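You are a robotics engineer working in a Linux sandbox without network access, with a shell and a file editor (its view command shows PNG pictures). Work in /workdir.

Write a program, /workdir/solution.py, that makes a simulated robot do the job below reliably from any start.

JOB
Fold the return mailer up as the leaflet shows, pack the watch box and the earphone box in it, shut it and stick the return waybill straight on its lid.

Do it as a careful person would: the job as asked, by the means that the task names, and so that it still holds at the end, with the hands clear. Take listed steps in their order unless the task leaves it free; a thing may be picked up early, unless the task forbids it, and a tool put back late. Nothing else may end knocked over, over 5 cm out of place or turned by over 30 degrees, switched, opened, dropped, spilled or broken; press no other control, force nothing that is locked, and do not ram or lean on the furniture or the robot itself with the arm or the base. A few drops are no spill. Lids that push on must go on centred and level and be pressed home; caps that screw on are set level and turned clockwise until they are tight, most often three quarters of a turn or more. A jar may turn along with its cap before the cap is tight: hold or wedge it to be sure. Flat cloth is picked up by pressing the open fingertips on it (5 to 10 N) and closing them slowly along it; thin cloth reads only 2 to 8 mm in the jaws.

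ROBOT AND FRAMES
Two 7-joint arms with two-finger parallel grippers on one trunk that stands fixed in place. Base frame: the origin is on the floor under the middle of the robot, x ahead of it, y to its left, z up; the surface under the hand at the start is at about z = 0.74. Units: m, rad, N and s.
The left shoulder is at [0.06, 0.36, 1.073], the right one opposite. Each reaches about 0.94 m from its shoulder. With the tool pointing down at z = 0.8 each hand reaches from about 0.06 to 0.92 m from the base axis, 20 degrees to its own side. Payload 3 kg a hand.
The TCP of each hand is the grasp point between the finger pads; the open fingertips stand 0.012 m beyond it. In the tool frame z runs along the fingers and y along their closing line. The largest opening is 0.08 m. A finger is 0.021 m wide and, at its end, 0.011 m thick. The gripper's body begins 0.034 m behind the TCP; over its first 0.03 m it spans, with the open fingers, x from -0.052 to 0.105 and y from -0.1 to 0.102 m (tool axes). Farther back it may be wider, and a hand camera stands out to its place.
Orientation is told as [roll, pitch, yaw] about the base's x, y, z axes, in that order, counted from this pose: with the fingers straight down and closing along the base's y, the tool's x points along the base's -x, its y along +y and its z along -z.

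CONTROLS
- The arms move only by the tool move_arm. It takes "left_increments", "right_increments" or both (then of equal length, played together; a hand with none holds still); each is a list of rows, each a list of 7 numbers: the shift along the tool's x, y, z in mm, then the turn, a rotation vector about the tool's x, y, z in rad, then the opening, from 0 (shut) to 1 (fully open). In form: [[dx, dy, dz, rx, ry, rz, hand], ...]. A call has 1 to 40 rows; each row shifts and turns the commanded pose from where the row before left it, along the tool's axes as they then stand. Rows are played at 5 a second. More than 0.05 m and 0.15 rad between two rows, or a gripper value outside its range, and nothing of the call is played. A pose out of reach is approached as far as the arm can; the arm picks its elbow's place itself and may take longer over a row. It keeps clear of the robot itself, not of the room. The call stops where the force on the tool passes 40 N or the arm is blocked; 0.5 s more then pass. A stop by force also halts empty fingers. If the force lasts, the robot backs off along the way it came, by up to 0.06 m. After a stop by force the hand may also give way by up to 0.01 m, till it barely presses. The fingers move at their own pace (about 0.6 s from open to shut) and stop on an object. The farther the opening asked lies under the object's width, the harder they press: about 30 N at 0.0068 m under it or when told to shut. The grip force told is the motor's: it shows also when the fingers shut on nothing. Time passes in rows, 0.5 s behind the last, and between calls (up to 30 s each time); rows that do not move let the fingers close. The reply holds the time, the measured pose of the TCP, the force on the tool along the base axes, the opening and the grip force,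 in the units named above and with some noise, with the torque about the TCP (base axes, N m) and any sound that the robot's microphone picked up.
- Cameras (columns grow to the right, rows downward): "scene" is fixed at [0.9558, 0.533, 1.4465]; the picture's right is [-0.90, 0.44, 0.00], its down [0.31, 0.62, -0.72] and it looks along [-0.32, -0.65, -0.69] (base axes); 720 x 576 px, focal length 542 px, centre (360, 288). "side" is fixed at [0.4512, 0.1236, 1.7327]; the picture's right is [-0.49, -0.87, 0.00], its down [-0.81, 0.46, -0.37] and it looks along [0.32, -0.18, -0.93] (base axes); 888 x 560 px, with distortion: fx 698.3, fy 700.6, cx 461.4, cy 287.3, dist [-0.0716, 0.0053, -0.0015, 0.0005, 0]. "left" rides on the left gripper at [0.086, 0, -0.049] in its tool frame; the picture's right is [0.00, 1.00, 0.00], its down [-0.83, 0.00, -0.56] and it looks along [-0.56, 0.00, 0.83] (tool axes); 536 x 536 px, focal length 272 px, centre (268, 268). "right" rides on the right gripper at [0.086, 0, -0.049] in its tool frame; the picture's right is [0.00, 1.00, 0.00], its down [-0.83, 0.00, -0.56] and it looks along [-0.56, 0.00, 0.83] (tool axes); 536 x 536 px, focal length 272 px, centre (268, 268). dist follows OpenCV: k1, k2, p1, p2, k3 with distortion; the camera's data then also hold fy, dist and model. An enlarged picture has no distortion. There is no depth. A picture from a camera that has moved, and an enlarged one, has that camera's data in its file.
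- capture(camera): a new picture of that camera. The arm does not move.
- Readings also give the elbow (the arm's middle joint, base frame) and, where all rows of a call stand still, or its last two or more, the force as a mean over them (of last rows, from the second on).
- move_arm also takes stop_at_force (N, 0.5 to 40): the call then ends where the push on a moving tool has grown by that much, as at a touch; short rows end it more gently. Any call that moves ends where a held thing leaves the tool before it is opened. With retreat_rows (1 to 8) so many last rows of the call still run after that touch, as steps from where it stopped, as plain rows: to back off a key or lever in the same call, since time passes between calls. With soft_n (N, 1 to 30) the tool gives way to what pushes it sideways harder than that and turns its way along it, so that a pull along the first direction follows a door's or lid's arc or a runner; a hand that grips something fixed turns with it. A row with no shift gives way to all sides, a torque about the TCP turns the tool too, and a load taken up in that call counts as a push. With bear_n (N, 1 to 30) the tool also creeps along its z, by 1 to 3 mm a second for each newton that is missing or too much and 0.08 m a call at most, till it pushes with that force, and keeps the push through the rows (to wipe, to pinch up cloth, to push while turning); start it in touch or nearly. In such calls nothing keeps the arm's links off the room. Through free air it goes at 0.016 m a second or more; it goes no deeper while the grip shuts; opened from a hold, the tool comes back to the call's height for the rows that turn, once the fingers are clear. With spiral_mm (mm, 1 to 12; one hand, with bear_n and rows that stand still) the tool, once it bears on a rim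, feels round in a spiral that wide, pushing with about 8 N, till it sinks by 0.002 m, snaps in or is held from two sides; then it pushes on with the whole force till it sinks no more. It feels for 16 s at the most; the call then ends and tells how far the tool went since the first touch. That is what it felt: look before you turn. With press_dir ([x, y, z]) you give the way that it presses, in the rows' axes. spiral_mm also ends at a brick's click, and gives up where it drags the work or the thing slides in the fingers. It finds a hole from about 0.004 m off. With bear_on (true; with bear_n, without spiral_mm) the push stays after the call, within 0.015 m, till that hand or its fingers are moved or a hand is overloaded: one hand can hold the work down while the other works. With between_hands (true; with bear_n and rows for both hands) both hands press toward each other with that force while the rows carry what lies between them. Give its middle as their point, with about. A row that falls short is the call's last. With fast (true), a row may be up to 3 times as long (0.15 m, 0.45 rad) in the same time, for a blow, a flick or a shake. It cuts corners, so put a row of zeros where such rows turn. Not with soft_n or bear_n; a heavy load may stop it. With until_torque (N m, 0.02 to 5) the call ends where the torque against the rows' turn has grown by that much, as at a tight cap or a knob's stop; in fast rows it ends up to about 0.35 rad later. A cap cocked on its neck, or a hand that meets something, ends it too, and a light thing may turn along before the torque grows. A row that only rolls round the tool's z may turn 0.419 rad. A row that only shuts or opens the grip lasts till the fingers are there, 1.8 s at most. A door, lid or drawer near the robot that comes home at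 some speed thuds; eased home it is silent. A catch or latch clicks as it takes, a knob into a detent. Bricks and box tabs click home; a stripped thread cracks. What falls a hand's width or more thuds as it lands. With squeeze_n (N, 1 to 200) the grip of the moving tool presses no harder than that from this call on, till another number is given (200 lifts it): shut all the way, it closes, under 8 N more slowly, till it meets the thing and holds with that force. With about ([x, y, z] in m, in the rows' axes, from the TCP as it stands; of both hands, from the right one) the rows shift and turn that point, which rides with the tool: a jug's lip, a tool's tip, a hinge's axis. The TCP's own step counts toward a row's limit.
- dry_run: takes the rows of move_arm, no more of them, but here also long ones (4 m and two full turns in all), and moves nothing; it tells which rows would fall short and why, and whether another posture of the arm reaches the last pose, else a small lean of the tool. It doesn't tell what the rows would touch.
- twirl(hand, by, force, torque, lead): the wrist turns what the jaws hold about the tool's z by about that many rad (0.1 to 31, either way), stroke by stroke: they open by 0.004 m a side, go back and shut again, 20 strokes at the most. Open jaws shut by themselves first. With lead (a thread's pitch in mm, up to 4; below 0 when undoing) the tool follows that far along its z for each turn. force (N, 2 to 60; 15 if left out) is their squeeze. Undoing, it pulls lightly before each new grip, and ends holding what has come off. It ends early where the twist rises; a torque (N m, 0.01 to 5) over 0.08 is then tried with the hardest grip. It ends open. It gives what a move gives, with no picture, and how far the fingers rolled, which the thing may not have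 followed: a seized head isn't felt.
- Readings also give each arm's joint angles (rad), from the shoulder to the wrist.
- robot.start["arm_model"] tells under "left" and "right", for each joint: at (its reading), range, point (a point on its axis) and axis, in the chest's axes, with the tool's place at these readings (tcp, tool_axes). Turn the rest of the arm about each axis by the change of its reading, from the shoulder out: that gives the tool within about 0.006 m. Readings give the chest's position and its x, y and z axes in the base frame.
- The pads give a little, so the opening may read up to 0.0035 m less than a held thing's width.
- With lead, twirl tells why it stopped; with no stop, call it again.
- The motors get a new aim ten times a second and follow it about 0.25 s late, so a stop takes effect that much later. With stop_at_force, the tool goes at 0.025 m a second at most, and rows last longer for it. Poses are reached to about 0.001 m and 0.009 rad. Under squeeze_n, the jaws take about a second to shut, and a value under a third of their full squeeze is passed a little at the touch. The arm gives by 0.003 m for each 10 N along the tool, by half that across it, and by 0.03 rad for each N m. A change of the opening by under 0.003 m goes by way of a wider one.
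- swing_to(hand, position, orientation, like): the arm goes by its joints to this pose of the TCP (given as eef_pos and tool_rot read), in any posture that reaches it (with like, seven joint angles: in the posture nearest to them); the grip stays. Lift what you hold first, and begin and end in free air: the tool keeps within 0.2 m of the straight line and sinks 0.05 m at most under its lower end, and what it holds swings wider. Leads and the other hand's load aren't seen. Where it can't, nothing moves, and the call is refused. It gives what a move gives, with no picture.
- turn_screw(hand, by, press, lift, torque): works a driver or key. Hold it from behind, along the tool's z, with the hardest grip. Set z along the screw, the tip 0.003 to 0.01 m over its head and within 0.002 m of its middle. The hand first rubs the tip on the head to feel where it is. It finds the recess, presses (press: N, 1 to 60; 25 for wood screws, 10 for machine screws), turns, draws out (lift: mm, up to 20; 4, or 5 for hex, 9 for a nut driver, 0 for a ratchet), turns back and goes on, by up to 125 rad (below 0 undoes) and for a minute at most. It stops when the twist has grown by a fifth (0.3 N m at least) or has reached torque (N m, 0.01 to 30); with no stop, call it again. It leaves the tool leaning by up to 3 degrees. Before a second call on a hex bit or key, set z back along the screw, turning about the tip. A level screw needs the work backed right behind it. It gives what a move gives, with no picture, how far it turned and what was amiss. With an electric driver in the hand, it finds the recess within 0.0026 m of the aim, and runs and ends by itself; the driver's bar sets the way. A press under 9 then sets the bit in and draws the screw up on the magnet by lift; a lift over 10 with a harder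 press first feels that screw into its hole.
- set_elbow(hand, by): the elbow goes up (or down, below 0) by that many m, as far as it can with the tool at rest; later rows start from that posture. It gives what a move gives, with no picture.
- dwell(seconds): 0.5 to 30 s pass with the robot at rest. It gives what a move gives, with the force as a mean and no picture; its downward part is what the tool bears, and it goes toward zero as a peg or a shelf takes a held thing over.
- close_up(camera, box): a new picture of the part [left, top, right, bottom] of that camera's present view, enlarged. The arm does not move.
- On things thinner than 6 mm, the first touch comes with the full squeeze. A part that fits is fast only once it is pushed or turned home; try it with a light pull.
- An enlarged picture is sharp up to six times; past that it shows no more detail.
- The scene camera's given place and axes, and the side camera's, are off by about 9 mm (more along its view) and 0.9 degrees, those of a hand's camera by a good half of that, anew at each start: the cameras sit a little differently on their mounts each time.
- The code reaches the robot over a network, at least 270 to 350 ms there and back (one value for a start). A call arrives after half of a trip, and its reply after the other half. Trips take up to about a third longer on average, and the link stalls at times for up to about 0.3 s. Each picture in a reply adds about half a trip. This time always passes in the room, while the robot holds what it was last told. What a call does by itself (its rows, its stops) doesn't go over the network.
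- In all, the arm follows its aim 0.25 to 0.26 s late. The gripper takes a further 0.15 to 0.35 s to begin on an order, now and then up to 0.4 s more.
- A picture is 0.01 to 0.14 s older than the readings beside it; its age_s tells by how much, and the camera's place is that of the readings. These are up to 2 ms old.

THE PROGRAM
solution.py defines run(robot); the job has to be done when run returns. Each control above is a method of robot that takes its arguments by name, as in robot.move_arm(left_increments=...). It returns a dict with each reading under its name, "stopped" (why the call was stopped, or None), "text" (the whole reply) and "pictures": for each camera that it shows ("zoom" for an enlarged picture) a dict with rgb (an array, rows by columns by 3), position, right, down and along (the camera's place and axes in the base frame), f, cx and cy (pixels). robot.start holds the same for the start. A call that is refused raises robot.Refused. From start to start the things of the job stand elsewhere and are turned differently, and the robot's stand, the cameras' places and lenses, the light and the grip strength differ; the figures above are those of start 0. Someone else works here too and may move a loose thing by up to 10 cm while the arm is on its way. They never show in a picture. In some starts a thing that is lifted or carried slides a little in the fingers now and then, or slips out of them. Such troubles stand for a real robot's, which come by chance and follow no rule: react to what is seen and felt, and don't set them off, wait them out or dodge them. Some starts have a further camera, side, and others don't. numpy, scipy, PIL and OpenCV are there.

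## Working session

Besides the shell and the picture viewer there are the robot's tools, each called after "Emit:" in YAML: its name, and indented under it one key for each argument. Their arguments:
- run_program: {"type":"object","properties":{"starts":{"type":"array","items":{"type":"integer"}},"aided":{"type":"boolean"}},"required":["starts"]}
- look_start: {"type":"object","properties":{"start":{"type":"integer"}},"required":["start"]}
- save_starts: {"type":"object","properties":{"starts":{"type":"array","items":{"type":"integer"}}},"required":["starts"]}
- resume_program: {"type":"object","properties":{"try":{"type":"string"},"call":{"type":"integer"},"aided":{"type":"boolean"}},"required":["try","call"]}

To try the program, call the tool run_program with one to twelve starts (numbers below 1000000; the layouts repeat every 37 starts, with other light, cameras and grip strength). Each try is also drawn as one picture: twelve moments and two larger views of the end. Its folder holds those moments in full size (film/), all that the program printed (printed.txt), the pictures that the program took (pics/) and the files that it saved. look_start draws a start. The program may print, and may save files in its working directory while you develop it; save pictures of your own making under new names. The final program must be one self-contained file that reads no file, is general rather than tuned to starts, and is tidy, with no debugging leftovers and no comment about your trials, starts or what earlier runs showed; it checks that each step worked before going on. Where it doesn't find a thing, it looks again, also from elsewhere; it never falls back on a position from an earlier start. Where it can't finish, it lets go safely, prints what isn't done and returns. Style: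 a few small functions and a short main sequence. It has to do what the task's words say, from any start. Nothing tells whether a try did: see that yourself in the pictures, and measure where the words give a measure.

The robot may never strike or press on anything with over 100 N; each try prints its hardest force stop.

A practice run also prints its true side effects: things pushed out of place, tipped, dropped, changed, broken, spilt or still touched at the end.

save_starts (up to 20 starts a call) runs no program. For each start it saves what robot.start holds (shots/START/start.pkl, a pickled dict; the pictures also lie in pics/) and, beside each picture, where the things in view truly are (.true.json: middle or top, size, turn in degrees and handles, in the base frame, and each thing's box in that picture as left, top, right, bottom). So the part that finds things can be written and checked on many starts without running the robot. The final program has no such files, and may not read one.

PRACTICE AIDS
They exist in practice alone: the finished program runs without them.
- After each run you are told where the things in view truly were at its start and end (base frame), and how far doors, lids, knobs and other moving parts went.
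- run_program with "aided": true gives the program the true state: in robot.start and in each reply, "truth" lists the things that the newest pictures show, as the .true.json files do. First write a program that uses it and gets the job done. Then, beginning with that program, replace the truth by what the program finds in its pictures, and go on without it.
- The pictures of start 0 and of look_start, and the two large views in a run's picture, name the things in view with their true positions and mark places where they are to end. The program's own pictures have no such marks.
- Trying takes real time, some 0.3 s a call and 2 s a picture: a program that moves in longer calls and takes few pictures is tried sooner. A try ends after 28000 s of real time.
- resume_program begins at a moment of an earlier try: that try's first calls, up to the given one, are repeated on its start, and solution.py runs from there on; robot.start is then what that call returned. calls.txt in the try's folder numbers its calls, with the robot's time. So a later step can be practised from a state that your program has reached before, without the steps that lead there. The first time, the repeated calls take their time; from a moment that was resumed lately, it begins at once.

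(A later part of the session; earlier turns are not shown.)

```bash
cd /workdir && cat solution.py | sed -n 520,1040p
```

```text
        ring = grid[(-40 < depths) & (depths < -10)]
        return np.vstack([inside, ring]), np.repeat([0.5 / len(inside), -0.5 / len(ring)], [len(inside), len(ring)])

    def outline(self):
        """Points along the edges that are low enough to touch things on the table."""
        points = np.vstack([rim(part[:len(part) // 2]) for part in self.parts(self.state)])
        return np.unique(points[points[:, 2] < 80].round(), axis=0)


def table_colour(rgb):
    """The green of the table as a camera renders it, as logarithms."""
    light = np.log(cv2.GaussianBlur(rgb, (0, 0), 2) + 3.0).reshape(-1, 3)
    light = light[light[:, 1] > 4]
    green = light @ (-0.5, 1, -0.5)
    return np.median(light[green > np.percentile(green, 97) - 0.05], axis=0)


class View:
    """A picture with its camera's place. The mount holds the camera's errors: a shift in mm, a turn in degrees."""

    def __init__(self, camera, picture, table, mount, balls):
        rgb = picture['rgb']
        if 'dist' in picture:
            lens, plain = (np.array([[picture['f'], 0, picture['cx']], [0, picture[fy], picture['cy']], [0, 0, 1]])
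                           for fy in ('fy', 'f'))
            rgb = cv2.undistort(rgb, lens, np.array(picture['dist']), None, plain)
        self.camera, self.mount, self.shape = camera, mount, rgb.shape[:2]
        self.position = np.array(picture['position']) * 1000
        self.axes = np.array([picture[key] for key in ('right', 'down', 'along')]).T
        self.focal, self.centre = picture['f'], np.array([picture['cx'], picture['cy']]) - 0.5
        light = np.log(cv2.GaussianBlur(rgb.astype(np.float32), (0, 0), 1) + 3) - table
        red, blue, bright = light[..., 0] - light[..., 1], light[..., 2] - light[..., 1], light[..., 1]
        clear = ~self.hidden(balls)
        grey = (np.hypot(red - 0.16, blue - 0.105) < 0.08) & clear
        self.masks = {'table': (np.hypot(red, blue) < 0.09) & (bright > -0.9),
                      'card': (red - blue > 0.35) & (red < 0.7) & (blue < -0.05) & (bright > -0.8),
                      'blue': (blue - red > 0.25) & (blue > 0.25) & (bright > -1.3),
                      'white': grey & (bright > -0.1), 'dark': clear & (bright < -0.3),
                      'shaded white': (np.hypot(red - 0.12, blue - 0.135) < 0.095) & clear & (bright > -0.65)}

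    def hidden(self, balls):
        """Where the arms are in the picture."""
        canvas = np.zeros(self.shape, np.uint8)
        for (*_, radius), local, pixel in zip(balls, self.local(balls[:, :3]), self.project(balls[:, :3])):
            if local[2] > radius + 15:
                cv2.circle(canvas, pixel.astype(int), int(self.focal * (radius + 6) / local[2]), 1, -1)
        return canvas > 0

    def local(self, points, mount=None):
        mount = self.mount if mount is None else mount
        return ((points - self.position) @ self.axes - mount[:3]) @ turn(mount[3:], 1)

    def project(self, points, mount=None):
        local = self.local(points, mount)
        return self.focal * local[..., :2] / np.maximum(local[..., 2:], 10) + self.centre

    def short_of(self, x):
        """Where the picture shows the table's plane short of a line across it."""
        rows, columns = np.indices(self.shape)
        rays = np.dstack([columns - self.centre[0], rows - self.centre[1], np.full(self.shape, self.focal)])
        rays = rays @ (self.axes @ turn(self.mount[3:], 1)).T
        return rays[..., 0] * (self.position[2] - TABLE) < rays[..., 2] * (self.position[0] - x)

    def evidence(self, thing):
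        """1 where a thing's colour shows, -1 where what should lie around it shows, 0 where something else does."""
        own, *others = (self.masks[name].astype(np.uint8) for name in thing.colour)
        if thing.farthest:
            own = own & self.short_of(thing.farthest)
        own = cv2.morphologyEx(own, cv2.MORPH_CLOSE, np.ones((5, 5)))
        return np.where(own, 1, -np.max(others, axis=0).astype(np.float32)).astype(np.float32)

    def sample(self, image, points):
        return cv2.remap(image, self.project(points).astype(np.float32), None, cv2.INTER_LINEAR)

    def cover(self, solids, mount=None):
        """How much of each cell of 4 x 4 pixels the solids fill."""
        canvas = np.zeros((self.shape[0] // 4 * 8, self.shape[1] // 4 * 8), np.uint8)
        pixels = ((self.project(np.vstack(solids), mount) * 2 + 0.5) * 16).round().astype(np.int32)
        for corners in np.split(pixels, np.cumsum([len(solid) for solid in solids[:-1]], dtype=int)):
            cv2.fillConvexPoly(canvas, cv2.convexHull(corners), 255, shift=4)
        return cv2.resize(canvas, None, fx=1 / 8, fy=1 / 8, interpolation=cv2.INTER_AREA).astype(np.float32) / 255

    def cells(self, thing):
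        """For each cell, how much of it tells anything and how much of it shows the thing's colour."""
        evidence = self.evidence(thing)[:self.shape[0] // 4 * 4, :self.shape[1] // 4 * 4]
        known = cv2.morphologyEx(abs(evidence), cv2.MORPH_CLOSE, np.ones((5, 5)))
        return [cv2.resize(image, None, fx=1 / 4, fy=1 / 4, interpolation=cv2.INTER_AREA)
                for image in (known, (known + evidence) / 2)]


class Match:
    """Compares a thing's outline with some pictures, and changes its state to suit them."""

    def __init__(self, views, thing):
        self.thing, points = thing, np.vstack(thing.solids()) if 'x' in thing.state else None
        self.views = [view for view in views if points is None or view.local(points)[:, 2].min() > 20]
        self.cells = [view.cells(thing) for view in self.views]

    def misfit(self, changes, blur=1):
        state, rows = {**self.thing.state, **changes}, []
        solids = self.thing.solids(state)
        for view, (known, shown) in zip(self.views, self.cells):
            mount = np.array([state.get((view.camera, index), view.mount[index]) for index in range(6)])
            rows.append(cv2.GaussianBlur(known * view.cover(solids, mount) - shown, (0, 0), blur).ravel())
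        return np.concatenate(rows)

    def cost(self, changes):
        return (self.misfit(changes) ** 2).sum()

    def shares(self):
        """The shares of the outline's inside that speak for the thing and against it; both are 0 where it is hidden."""
        covers = [view.cover(self.thing.solids()) for view in self.views]
        sums = [[(cover * image).sum() for image in cells] for cover, cells in zip(covers, self.cells)]
        known, shown = np.sum(sums + [(0, 0)], axis=0)
        return np.array([shown, known - shown]) / (known + 3)

    def agreement(self):
        return self.shares()[0]

    def search(self, centre, reach, yaws, step=12):
        """The best place for the thing on a grid."""
        points, weights = self.thing.probes()
        xs, ys = (middle + np.arange(-most, most + 1, step) for middle, most in zip(centre, reach))
        grid = np.array(list(product(xs, ys, [TABLE])))
        images = [cv2.GaussianBlur(view.evidence(self.thing), (0, 0), 3) for view in self.views]
        scores = np.array([np.sum([view.sample(image, grid[:, None] + points @ turn(Z, yaw).T) @ weights
                                   for view, image in zip(self.views, images)], axis=0) for yaw in yaws])
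        row, column = np.unravel_index(scores.argmax(), scores.shape)
        return {'x': grid[column, 0], 'y': grid[column, 1], 'yaw': float(yaws[row])}

    def settle(self, reach, turns, step=12):
        """Move the thing to the best place around its last one, if the pictures speak against that one."""
        place = self.thing.frame
        found = self.search((place.x, place.y), reach, place.yaw + np.array(turns), step)
        if self.cost(found) < self.cost({}) and self.shares()[1] > self.thing.DOUBT:
            self.thing.state.update(found)
        self.fit(POSE, (4, 2.5, 1.5))

    def scan(self, fold):
        """Try a fold at all angles; it stays at the expected one unless the pictures speak against that."""
        expected = self.thing.state[fold]
        self.thing.state[fold] = min(np.arange(expected % 10, 130, 10),
                                     key=lambda angle: self.cost({fold: angle}) + ((angle - expected) / 25) ** 2)

    def refine(self, folds):
        """Fit the place and all known folds; the given folds are new, and may be far from what is expected."""
        loose = [key for key in self.thing.state if key in Mailer.PANELS and key not in self.thing.rigid]
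        spreads = {**POSE, **dict.fromkeys(loose, 10)}
        self.fit({key: spread for key, spread in spreads.items() if key not in folds}, (2.5, 1.5) if folds else (3,))
        for fold in folds:
            self.scan(fold)
        self.fit(spreads)
        return dict(self.thing.state)

    def fit(self, spreads, blurs=(2.5, 1.5, 1)):
        """Gauss-Newton steps on the entries of the state that have a spread."""
        def residual(values):
            return np.r_[self.misfit(dict(zip(spreads, values)), blur), 0.7 * (values - first) / spread]
        spread = np.array(list(spreads.values()), float)
        values = first = np.array([self.thing.state.get(key, 0) for key in spreads], float)
        for blur in np.repeat(blurs, 2):
            nudges = np.diag(spread / 10 * blur)
            jacobian = np.array([residual(values + nudge) - residual(values - nudge) for nudge in nudges]) / 2
            change = np.linalg.solve(jacobian @ jacobian.T, jacobian @ residual(values))
            values = values - change.clip(-8, 8) @ nudges
        self.thing.state.update(zip(spreads, values))


def table_edge(views, frame):
    """Where the frame's x axis comes onto the table, seen from cameras that are over the table."""
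    xs, votes = np.arange(-520.0, 0), 0
    grid = frame.point(np.stack(np.broadcast_arrays(xs[:, None], np.arange(-450.0, 450, 15), 0), axis=-1))
    for view in views:
        masks = view.masks['table'], ~view.masks['table'] & ~view.masks['card']
        table, off = (view.sample(mask.astype(np.float32), grid) for mask in masks)
        votes = votes + (np.roll(off, 3, axis=0) * np.roll(table, -3, axis=0)).sum(1)
    return frame.point((xs[cv2.GaussianBlur(votes[5:-5], (0, 0), 2).argmax() + 5], 0, 0))


class Eyes:
    """All the cameras that this start has."""

    def __init__(self, bot):
        self.bot, pictures = bot, bot.robot.start['pictures']
        self.tables = {camera: table_colour(picture['rgb']) for camera, picture in pictures.items()}
        self.mounts = {camera: np.zeros(6) for camera in pictures}
        self.views, self.moment = [self.view(camera, picture) for camera, picture in pictures.items()], bot.last

    def view(self, camera, picture):
        balls = np.vstack([self.bot.follow(side, None)[2][0] for side in NAME])
        return View(camera, picture, self.tables[camera], self.mounts[camera], balls)

    def look(self):
        """New pictures, unless the robot has done nothing since the last ones."""
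        if self.moment is not self.bot.last:
            self.views = [self.view(camera, self.bot.call('capture', camera=camera)['pictures'][camera])
                          for camera in self.mounts]
            self.moment = self.bot.last
        return self.views

    def near(self):
        """New pictures of the hands' cameras alone."""
        return [view for view in self.look() if view.camera in NAME.values()]

    def calibrate(self, looks, mailer):
        """Find how each camera sits on its mount, with the flat blank as the target; tells whether the looks agree."""
        spreads = {(camera, index): (4 if index < 3 else 0.6) * (1 if camera in NAME.values() else 2)
                   for camera in self.mounts for index in range(6)}
        Match(sum(looks, []), mailer).fit({**POSE, **spreads}, (4, 2.5, 1.5, 1))
        for camera, index in spreads:
            self.mounts[camera][index] = mailer.state.pop((camera, index))
        place = mailer.frame
        Match(looks[-1], mailer).fit(POSE)
        return shift(place, mailer.frame) < 3

    def track(self, thing, folds=()):
        """Find a thing in the newest pictures, with the angles of its folds; tells whether it is there."""
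        before, place, match = dict(thing.state), thing.frame, Match(self.views, thing)
        thing.state.update(folds)
        expected, best = dict(thing.state), match.refine(folds)
        for search in (((132, 132), range(-40, 41, 10), 12), ((330, 600), range(-90, 90, 15), 15)):
            thing.state.update(expected)
            match.settle(*search)
            if shift(place, thing.frame) > 6:
                best = min(best, match.refine(folds), key=match.cost)
            thing.state.update(best)
            if match.agreement() > 0.6:
                return True
        thing.state = before
        return False

    def moved(self, thing):
        """Whether new pictures show a thing away from where it was."""
        before, place = dict(thing.state), thing.frame
        Match(self.look(), thing).settle((132, 132), range(-40, 41, 10))
        distance = shift(place, thing.frame)
        thing.state.update(before)
        return distance > 12


class Job:
    """What is known of the things and of the table, and what the hands have."""

    def __init__(self, robot):
        self.bot = Bot(robot)
        self.eyes = Eyes(self.bot)
        self.mailer = Mailer('mailer', ('card', 'table'))
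        self.waybill = Thing('waybill', ('white', 'dark', 'table'), (60, 102, 0), z=FEEDER)
        self.boxes = [Thing('earphone box', ('white', 'table'), (85, 52, 18)),
                      Thing('watch box', ('blue', 'table'), (125, 50, 19))]
        self.edge = self.left_edge = None  # the table's front edge (x) and left edge (y)
        self.held = None  # the frame by which a hand holds the mailer
        self.load = {}  # for a hand that carries something, the path that puts it back


def park(job, vantage=VANTAGES[0]):
    """Take the free hands to where their cameras see the mailer."""
    bot, frame, (ahead, out, height, azimuth, lean) = job.bot, job.mailer.frame, vantage
    x = np.clip(frame.x + ahead, 520, 640)
    poses = {side: (np.array([x, frame.y - side * out, TABLE + height]), hand(-side * azimuth, lean), 80, None)
             for side in NAME if side not in job.load and not (job.held and job.held.side == side)}
    paths = {side: [pose] for side, pose in poses.items() if length(pose[0] - bot.aim[side][0]) > 25}
    if paths:
        bot.go(paths, 270)
    for side in paths:
        rest = bot.arm[side].solve(np.array(REST), *bot.aim[side], 30)[0]
        if abs(bot.read(side, 'joint angles') - rest).max() > 0.6:
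            bot.swing(side, rest)


def find(job, thing, folds=()):
    """Where a thing is now; if it doesn't show, look from elsewhere."""
    for vantage in VANTAGES:
        park(job, vantage)
        job.eyes.look()
        if job.eyes.track(thing, folds):
            return thing.frame
    raise Trouble(f'the {thing.name} is nowhere to be seen')


def approach(job, thing, paths, height):
    """Go to the starts of the paths and make sure that the thing is still where they expect it."""
    job.bot.go(paths, height)
    if job.eyes.moved(thing):
        raise Trouble(f'the {thing.name} has been moved')


def bring(job, side, plan, height):
    """Take a load to the start of a path that is planned on the mailer, and follow the mailer if it gets moved."""
    for _ in range(3):
        path = plan(find(job, job.mailer))
        job.bot.go({side: path}, height)
        if not job.eyes.moved(job.mailer):
            return path
    raise Trouble('the mailer does not stay in place')


def survey(job):
    """Find the blank, calibrate the cameras on it, then find the table's edges and the other things."""
    eyes, mailer, looks = job.eyes, job.mailer, []
    mailer.state = Match(eyes.views, mailer).search((560, 0), (240, 330), np.arange(-180, 180, 10), 15)
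    for vantage in VANTAGES[1::-1]:
        park(job, vantage)
        looks.append(eyes.look())
    if not eyes.track(mailer) or not eyes.calibrate(looks, mailer):
        raise Trouble('the blank does not show in one place')
    job.edge = table_edge(eyes.near(), Frame(700, mailer.frame.y - 100, 0))[0]
    job.left_edge = table_edge(eyes.near(), Frame(job.edge + 200, mailer.frame.y + 150, -90))[1]
    for thing in job.boxes + [job.waybill]:
        thing.farthest = job.edge + DEPTH + 12
        match = Match(sum(looks, []), thing)
        thing.state.update(match.search((640, mailer.frame.y), (320, 560), np.arange(-180, 0, 15)))
        find(job, thing)


def beyond_back(job, points):
    """How far some points reach into the back of the table, where the leaflet leans."""
    return (points[..., 0] - 0.3 * (points[..., 2] - TABLE)).max(-1) - job.edge - DEPTH


def crowding(job, points):
    """A cost for each set of points, by how near it comes to the feeder, the boxes and the back of the table."""
    feeder = Thing('feeder', (), (120, 150, FEEDER))
    feeder.put(job.waybill.frame.moved((0, 20, 0)))
    cost = 5 * (20 - feeder.distance(points)).clip(0) + 5 * beyond_back(job, points).clip(0)
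    return cost + sum((12 - box.distance(points)).clip(0) for box in job.boxes if not box.state.get('z'))


def awkwardness(job, side, waypoint):
    """A cost for a hand's pose low over the table, by what it comes near, the trunk included, and by the reach."""
    position, axes, _, _ = waypoint
    reach, outline = length(job.bot.arm[side].outward(position)), position + HAND_OUTLINE @ axes.T
    cramped = max(205 - outline[:, 0].min(), 0) + max(330 - reach, 0)
    return 5 * crowding(job, outline) + 8 * cramped + 20 * max(reach - 750, 0)


def shoving(job, points):
    """A cost for each set of points, by how near to the table's left edge it would push the boxes."""
    cost = 0
    for box in job.boxes:
        low, high = box.solids()[0].min(0), box.solids()[0].max(0)
        abreast = (points[..., 0] > low[0] - 8) & (points[..., 0] < high[0] + 8) & (points[..., 2] < high[2] + 3)
        room = np.inf if box.state.get('z') else max(job.left_edge - box.frame.y - 40, 0)
        cost = cost + 60 * ((points[..., 1] - low[1]) * abreast - room).max(-1).clip(0)
    return cost


def find_way(job, x, span, room=((0, 0),), holder=None):
    """The least crowded way for the mailer to a square place near x, with y in a span.

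    The room is a set of points about the mailer that should be free there; the holder is an arm that needs room too.
    """
    start, outline = find(job, job.mailer), job.mailer.outline()
    for thing in job.boxes + [job.waybill]:
        job.eyes.track(thing)
    xs = x + np.arange(-90, 201, 10)
    grid = np.array(list(product(xs[xs > job.edge + 50], range(-240, 241, 10), [TABLE])))
    twist = wrap(-90 - start.yaw)
    yaws = start.yaw + np.linspace(0, twist, 7 + int(abs(twist) / 12))[1:]
    costs, strides = (cdist(points, grid, 'sqeuclidean') / 300 for points in ([start.origin], grid))
    choices = []
    for yaw in yaws:
        choices.append(costs.argmin(0))
        points = grid[:, None] + outline @ turn(Z, yaw).T
        stretch = (grid[:, 0] + 170 * abs(cos(yaw)) - 740).clip(0)
        total = costs.min(0) + crowding(job, points) + shoving(job, points) + stretch
        costs = total[:, None] + strides
    total += crowding(job, grid[:, None] + slab(room, 0, 0) @ turn(Z, -90).T)
    total += 30 * (abs(grid[:, 0] - x) + abs(grid[:, 1] - grid[:, 1].clip(*span)))
    total += 40 * ((grid[:, 1] - np.mean(span)) / np.ptp(span)) ** 2
    if holder:
        total += 60 * (405 - length(job.bot.arm[holder].outward(grid - (135, 82 * holder, 0)))).clip(0)
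    cells = [total.argmin()]
    for choice in choices[:0:-1]:
        cells.insert(0, choice[cells[0]])
    return [start] + [Frame(*grid[cell, :2], yaw) for cell, yaw in zip(cells, yaws)]


def nearer_hand(frame):
    return LEFT if frame.y > 0 else RIGHT


def hold_front(frame, angle, lift=0, rows=None, gap=0, tool=None):
    """The pose whose jaws lie about the front wall when that stands at an angle."""
    point = [82, -61.5 - 51 * cos(angle), 1.5 + 51 * sin(angle) + lift]
    return frame.pose(point, turn(X, 90 - (tool or angle)) @ hand(0, -12), gap, (0, 0, 0), rows)


def hold(job, side, ahead=(), inset=0):
    """Have the front wall in a hand's jaws; take it anew if it has shifted or the posture doesn't suit what's ahead."""
    bot = job.bot
    if job.held and (job.held.side != side or bot.follow(side, bot.samples(side, ahead))[1] < 0.1
                     or shift(job.held, find(job, job.mailer).on(side).moved((-inset, 0, 0))) > 10):
        let_go(job)
    if not job.held:
        frame = find(job, job.mailer).on(side).moved((-inset, 0, 0))
        angle, back = job.mailer.state['front'], job.mailer.state.get('back', 0)
        steep = np.clip(angle + 14, 62, 89)
        around = hold_front(frame, angle, -1, 5, 60, steep)
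        over = raised(around, 45)
        path = [(over[0] - back / 2 * frame.axes[:, 1], *over[1:]), over, around]
        path += [hold_front(frame, angle, -1, 2, 30, steep), hold_front(frame, steep, rows=4), stay(3)]
        path += [hold_front(frame, 89, 1, 4), hold_front(frame, 89)]
        approach(job, job.mailer, {side: path + list(ahead)}, 230 if 'tuck' in job.mailer.state else 150)
        bot.move({side: path})
        job.held, job.mailer.state['front'] = frame, 89
    if not 1.2 < bot.width(side) < 5:
        raise Trouble('the front wall is not in the jaws')


def carry(job, side, way, ahead=(), angle=89):
    """Draw the mailer by its front wall along a way, unless it is about at the way's end."""
    path = [hold_front(place.on(side), angle, 2) for place in way[1:]] + [hold_front(way[-1].on(side), angle)]
    if shift(way[0], way[-1]) > 16 or angle != 89:
        hold(job, side, path + list(ahead))
        job.bot.move({side: path}, step=18)
        job.held, job.mailer.state['front'] = way[-1].on(side), angle
        job.mailer.put(job.held)


def let_go(job):
    if job.held:
        side, job.held = job.held.side, None
        position = job.bot.aim[side][0]
        job.bot.move({side: [stay(3, 50), straight(position + 35 * Z), straight(position + 60 * Z - 45 * X)]})


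def back_off(job):
    """Put down what the hands carry, open them, and draw each back along its fingers and away from the other."""
    bot, held, job.held = job.bot, job.held, None
    for side in (-held.side, held.side) if held else NAME:
        with suppress(Trouble):
            if held and side == held.side and bot.width(side) > 1.2:
                bot.move({side: [hold_front(held, 80, 3)]}, step=15)
            if side in job.load:
                bot.visit(side, job.load.pop(side), 110)
        position, axes = bot.aim[side]
        back = position - 80 * axes[:, 2]
        back[0] = max(back[0], min(position[0] + 70, 380))
        with suppress(Trouble):
            if position[2] < TABLE + 255:
                gap = min(80, bot.width(side) + 25)
                bot.escape(side, [stay(3, gap), straight(back, 6), straight(back + (10, -50 * side, 20), 3)])


def press_down(frame, x, y, axes, gap=80):
    """Waypoints from over the card till the fingertips press on it."""
    spot = (-10 * np.sign(axes[2, 0]), 0, 12)
    return [frame.pose((x, y, z), axes, gap, spot, rows) for z, rows in ((40, None), (10, 3), (-4, 10))] + [stay(2)]


def slide_blank(job, way):
    """Cage the flat blank between two fingers, in opposite corners of its side flaps, and slide it along a way."""
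    middle, twist = len(way) // 2, np.clip(way[-1].yaw - way[0].yaw, -20, 20)

    def finger(side, diagonal, style, place, out, z, rows=None):
        skew, flip, face = style
        x, y = 162.5 + 10.5 * sin(skew) + 5.5 * cos(skew), 62.2 + 10.5 * cos(skew) + 5.5 * sin(skew)
        frame = Frame(place.x, place.y, place.yaw + 180 * (sin(way[middle].yaw) > 0), side)
        axes = hand(skew * side * diagonal - 90 * flip, 0, -5 * flip * face)
        return frame.pose((x + 0.7 * out, -side * diagonal * (y + out), z), axes, 80, (0, -45 * flip * face, 12), rows)

    def cost(side, diagonal, style):
        poses = [finger(side, diagonal, style, place, 5, 0) for place in way]
        wrung = poses[middle][1][:, 0] @ (cos(30), side * sin(30), 0) > 0.4
        return max(awkwardness(job, side, pose) for pose in poses) + 2000 * wrung + style[0] - 20 * style[2]

    def best(side, diagonal):
        return min((cost(side, diagonal, style), style) for style in product((35, 80), (1, -1), (1, -1)))
    diagonal = min((1, -1), key=lambda diagonal: sum(best(side, diagonal)[0] for side in NAME) - diagonal * twist)
    at = {side: partial(finger, side, diagonal, best(side, diagonal)[1]) for side in NAME}
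    down = {side: [at[side](way[0], *step) for step in ((10, 45), (10, 20), (10, 0.8, 8), (0, 0.8, 3))]
            for side in NAME}
    along = {side: [at[side](place, 0, 0.8, int(shift(last, place) / 6) + 1) for last, place in zip(way, way[1:])]
             + [at[side](way[-1], 10, z, 3) for z in (2, 100)] for side in NAME}
    approach(job, job.mailer, {side: down[side] + along[side] for side in NAME}, 150)
    job.bot.move(down)
    job.bot.move(along)
    job.mailer.put(way[-1])


def bring_to_edge(job):
    """Slide the blank till it lies square, with its front wall jutting out over the table's edge."""
    for _ in range(6):
        room = job.mailer.outline()[:, :2] + (0, np.clip(435 - job.edge, 0, 70))
        way = find_way(job, job.edge + 90, (-130, 90), room)
        frame = way[0]
        juts = max(job.edge + 65, 368) < frame.x < job.edge + 101
        if juts and abs(wrap(frame.yaw + 90)) < 6 and abs(frame.y - way[-1].y) < 25:
            return frame
        slide_blank(job, [place for place in way if abs(place.yaw - frame.yaw) < 52])
    raise Trouble('the blank does not get to the edge')


def raise_front_wall(job):
    """Lift the jutting wall with a finger while the other hand holds the base down."""
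    frame = bring_to_edge(job)
    side = -nearer_hand(frame)

    def finger(point, rows=None):
        return frame.on(side).pose(point, hand(90, 30), 0, (10, 0, 12), rows)

    def under(angle, rows=None):
        edge = np.array([60, -61.5 - 63 * cos(angle) - 1.5 * sin(angle), 1.5 + 63 * sin(angle) - 1.5 * cos(angle)])
        slope = max(angle, 60)
        return finger(edge + 18 * np.array([0, cos(slope), -sin(slope)]), rows)
    press = press_down(frame.on(-side), 60, 22, hand(-90, 30))
    reach = [finger((60, -140, 90)), finger((60, -137, 30)), finger((60, -134, 0), 3), under(-6, 5)]
    lift = [under(angle) for angle in range(0, 101, 5)] + [stay(4)] + [under(angle) for angle in range(85, 30, -10)]
    approach(job, job.mailer, {-side: press, side: reach + lift}, 150)
    job.bot.move({-side: press, side: reach})
    job.bot.move({side: lift + [finger((60, -135, 35)), reach[0]]})
    job.bot.move({-side: [raised(press[0], 60)]})


def raise_back_wall(job):
    """Draw the blank back on the table. One hand pins the back wall while the other swings the base up."""
    bot, way = job.bot, find_way(job, np.clip(525, job.edge + 75, job.edge + 160), (-130, 80))
    pins = {side: press_down(way[-1].on(-side), 90, 104, hand(90, -22, 15), 0) for side in NAME}

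    def cost(side):
```

```bash
cd /workdir && python3 dev/packed.py 080 148 149 150 153 155 157 163 174 175 180 182; cat runs/080_start183/calls.txt | cut -c1-170 | sed -n 1,400p | grep -v capture
```

```text
1 5.3 s move_arm
6 11.6 s move_arm
11 41.8 s move_arm
12 44.0 s swing_to
13 45.5 s swing_to
14 47.0 s swing_to
19 53.5 s move_arm
20 62.5 s move_arm
21 65.0 s move_arm
22 70.6 s move_arm
23 72.9 s swing_to
28 85.2 s move_arm
29 87.2 s swing_to
30 88.8 s swing_to
31 90.3 s swing_to
32 91.7 s swing_to
33 93.2 s swing_to
38 99.5 s move_arm
39 105.1 s move_arm
40 106.9 s swing_to
41 108.5 s swing_to
42 110.0 s swing_to
43 115.5 s move_arm
44 117.2 s swing_to
45 121.9 s swing_to
50 133.3 s move_arm
55 140.9 s move_arm
56 149.4 s move_arm
57 150.9 s move_arm
58 155.7 s move_arm
63 166.2 s swing_to
64 168.3 s swing_to
65 170.5 s swing_to
66 171.8 s swing_to
67 173.2 s swing_to
68 174.7 s swing_to
69 176.9 s swing_to
70 180.0 s move_arm
71 182.2 s swing_to
76 190.8 s move_arm
77 193.3 s move_arm
78 197.7 s move_arm
83 204.4 s move_arm
84 211.3 s move_arm
85 213.7 s move_arm
86 227.7 s move_arm
87 228.7 s move_arm
88 232.8 s move_arm
89 234.9 s swing_to
94 245.1 s move_arm
95 247.8 s move_arm
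96 251.1 s move_arm
97 254.9 s swing_to
102 262.2 s move_arm
107 269.6 s move_arm
108 278.5 s move_arm
109 281.1 s move_arm
110 292.1 s dwell
111 295.6 s move_arm
112 297.4 s move_arm
113 301.4 s move_arm
118 312.1 s swing_to
119 313.7 s swing_to
120 315.3 s swing_to
121 316.8 s swing_to
122 318.3 s swing_to
123 319.8 s swing_to
124 321.3 s swing_to
125 324.4 s move_arm
130 333.0 s move_arm
131 335.2 s move_arm
136 344.4 s move_arm
137 352.8 s move_arm
138 354.7 s swing_to
139 356.4 s swing_to
140 357.9 s swing_to
141 359.4 s swing_to
142 360.9 s swing_to
143 365.1 s move_arm
144 366.7 s swing_to
145 375.4 s move_arm
146 377.5 s move_arm
147 379.2 s swing_to
148 388.1 s move_arm
149 391.5 s move_arm
150 395.6 s move_arm
151 397.3 s swing_to
152 401.2 s swing_to
157 414.6 s move_arm
158 418.0 s move_arm
159 420.1 s move_arm
160 424.2 s move_arm
161 430.4 s move_arm
162 438.0 s move_arm
167 448.4 s move_arm
168 455.2 s move_arm
169 458.0 s move_arm
170 459.9 s swing_to
171 461.4 s swing_to
172 462.8 s swing_to
173 464.4 s swing_to
174 465.9 s swing_to
175 467.4 s swing_to
176 468.8 s swing_to
177 477.8 s move_arm
178 479.8 s move_arm
179 484.7 s move_arm
180 491.6 s move_arm
181 493.4 s move_arm
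182 496.9 s move_arm
183 503.4 s move_arm
184 506.8 s move_arm
185 513.2 s move_arm
186 516.6 s move_arm
187 522.1 s move_arm
188 526.8 s move_arm
189 530.3 s move_arm
190 535.8 s move_arm
191 540.5 s move_arm
192 545.4 s move_arm
193 549.7 s move_arm
194 553.9 s swing_to
199 564.2 s move_arm
200 571.0 s move_arm
201 573.8 s move_arm
202 575.9 s swing_to
203 577.5 s swing_to
204 579.0 s swing_to
205 580.7 s swing_to
206 583.0 s swing_to
207 584.5 s swing_to
208 594.0 s move_arm
209 596.1 s move_arm
210 600.8 s move_arm
211 607.5 s move_arm
212 612.2 s move_arm
213 615.7 s move_arm
214 621.4 s move_arm
215 626.0 s move_arm
216 629.5 s move_arm
217 635.2 s move_arm
218 640.0 s move_arm
219 643.5 s move_arm
220 649.1 s move_arm
221 653.8 s move_arm
222 657.3 s move_arm
223 662.9 s move_arm
224 667.6 s move_arm
225 672.7 s move_arm
226 677.1 s move_arm
227 681.2 s swing_to
232 691.4 s move_arm
233 698.9 s move_arm
234 702.0 s move_arm
235 703.9 s swing_to
236 712.6 s move_arm
237 717.6 s move_arm
238 724.5 s move_arm
239 729.3 s move_arm
240 732.8 s move_arm
241 738.4 s move_arm
242 743.1 s move_arm
243 746.5 s move_arm
244 752.0 s move_arm
245 756.8 s move_arm
246 760.2 s move_arm
247 765.7 s move_arm
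248 770.3 s move_arm
249 773.8 s move_arm
250 779.2 s move_arm
251 784.0 s move_arm
252 788.9 s move_arm
253 793.2 s move_arm
258 802.8 s move_arm
259 804.7 s swing_to
260 811.4 s move_arm
261 814.6 s move_arm
262 816.6 s swing_to
263 818.2 s swing_to
264 826.9 s move_arm
265 831.9 s move_arm
266 838.8 s move_arm
267 843.5 s move_arm
268 846.9 s move_arm
269 852.6 s move_arm
270 857.2 s move_arm
271 860.7 s move_arm
272 866.4 s move_arm
273 871.1 s move_arm
274 874.5 s move_arm
275 880.2 s move_arm
276 884.8 s move_arm
277 888.3 s move_arm
278 894.2 s move_arm
279 898.9 s move_arm
280 904.0 s move_arm
281 907.6 s move_arm
282 908.9 s move_arm
283 912.5 s move_arm
284 916.5 s move_arm
285 920.5 s swing_to
```

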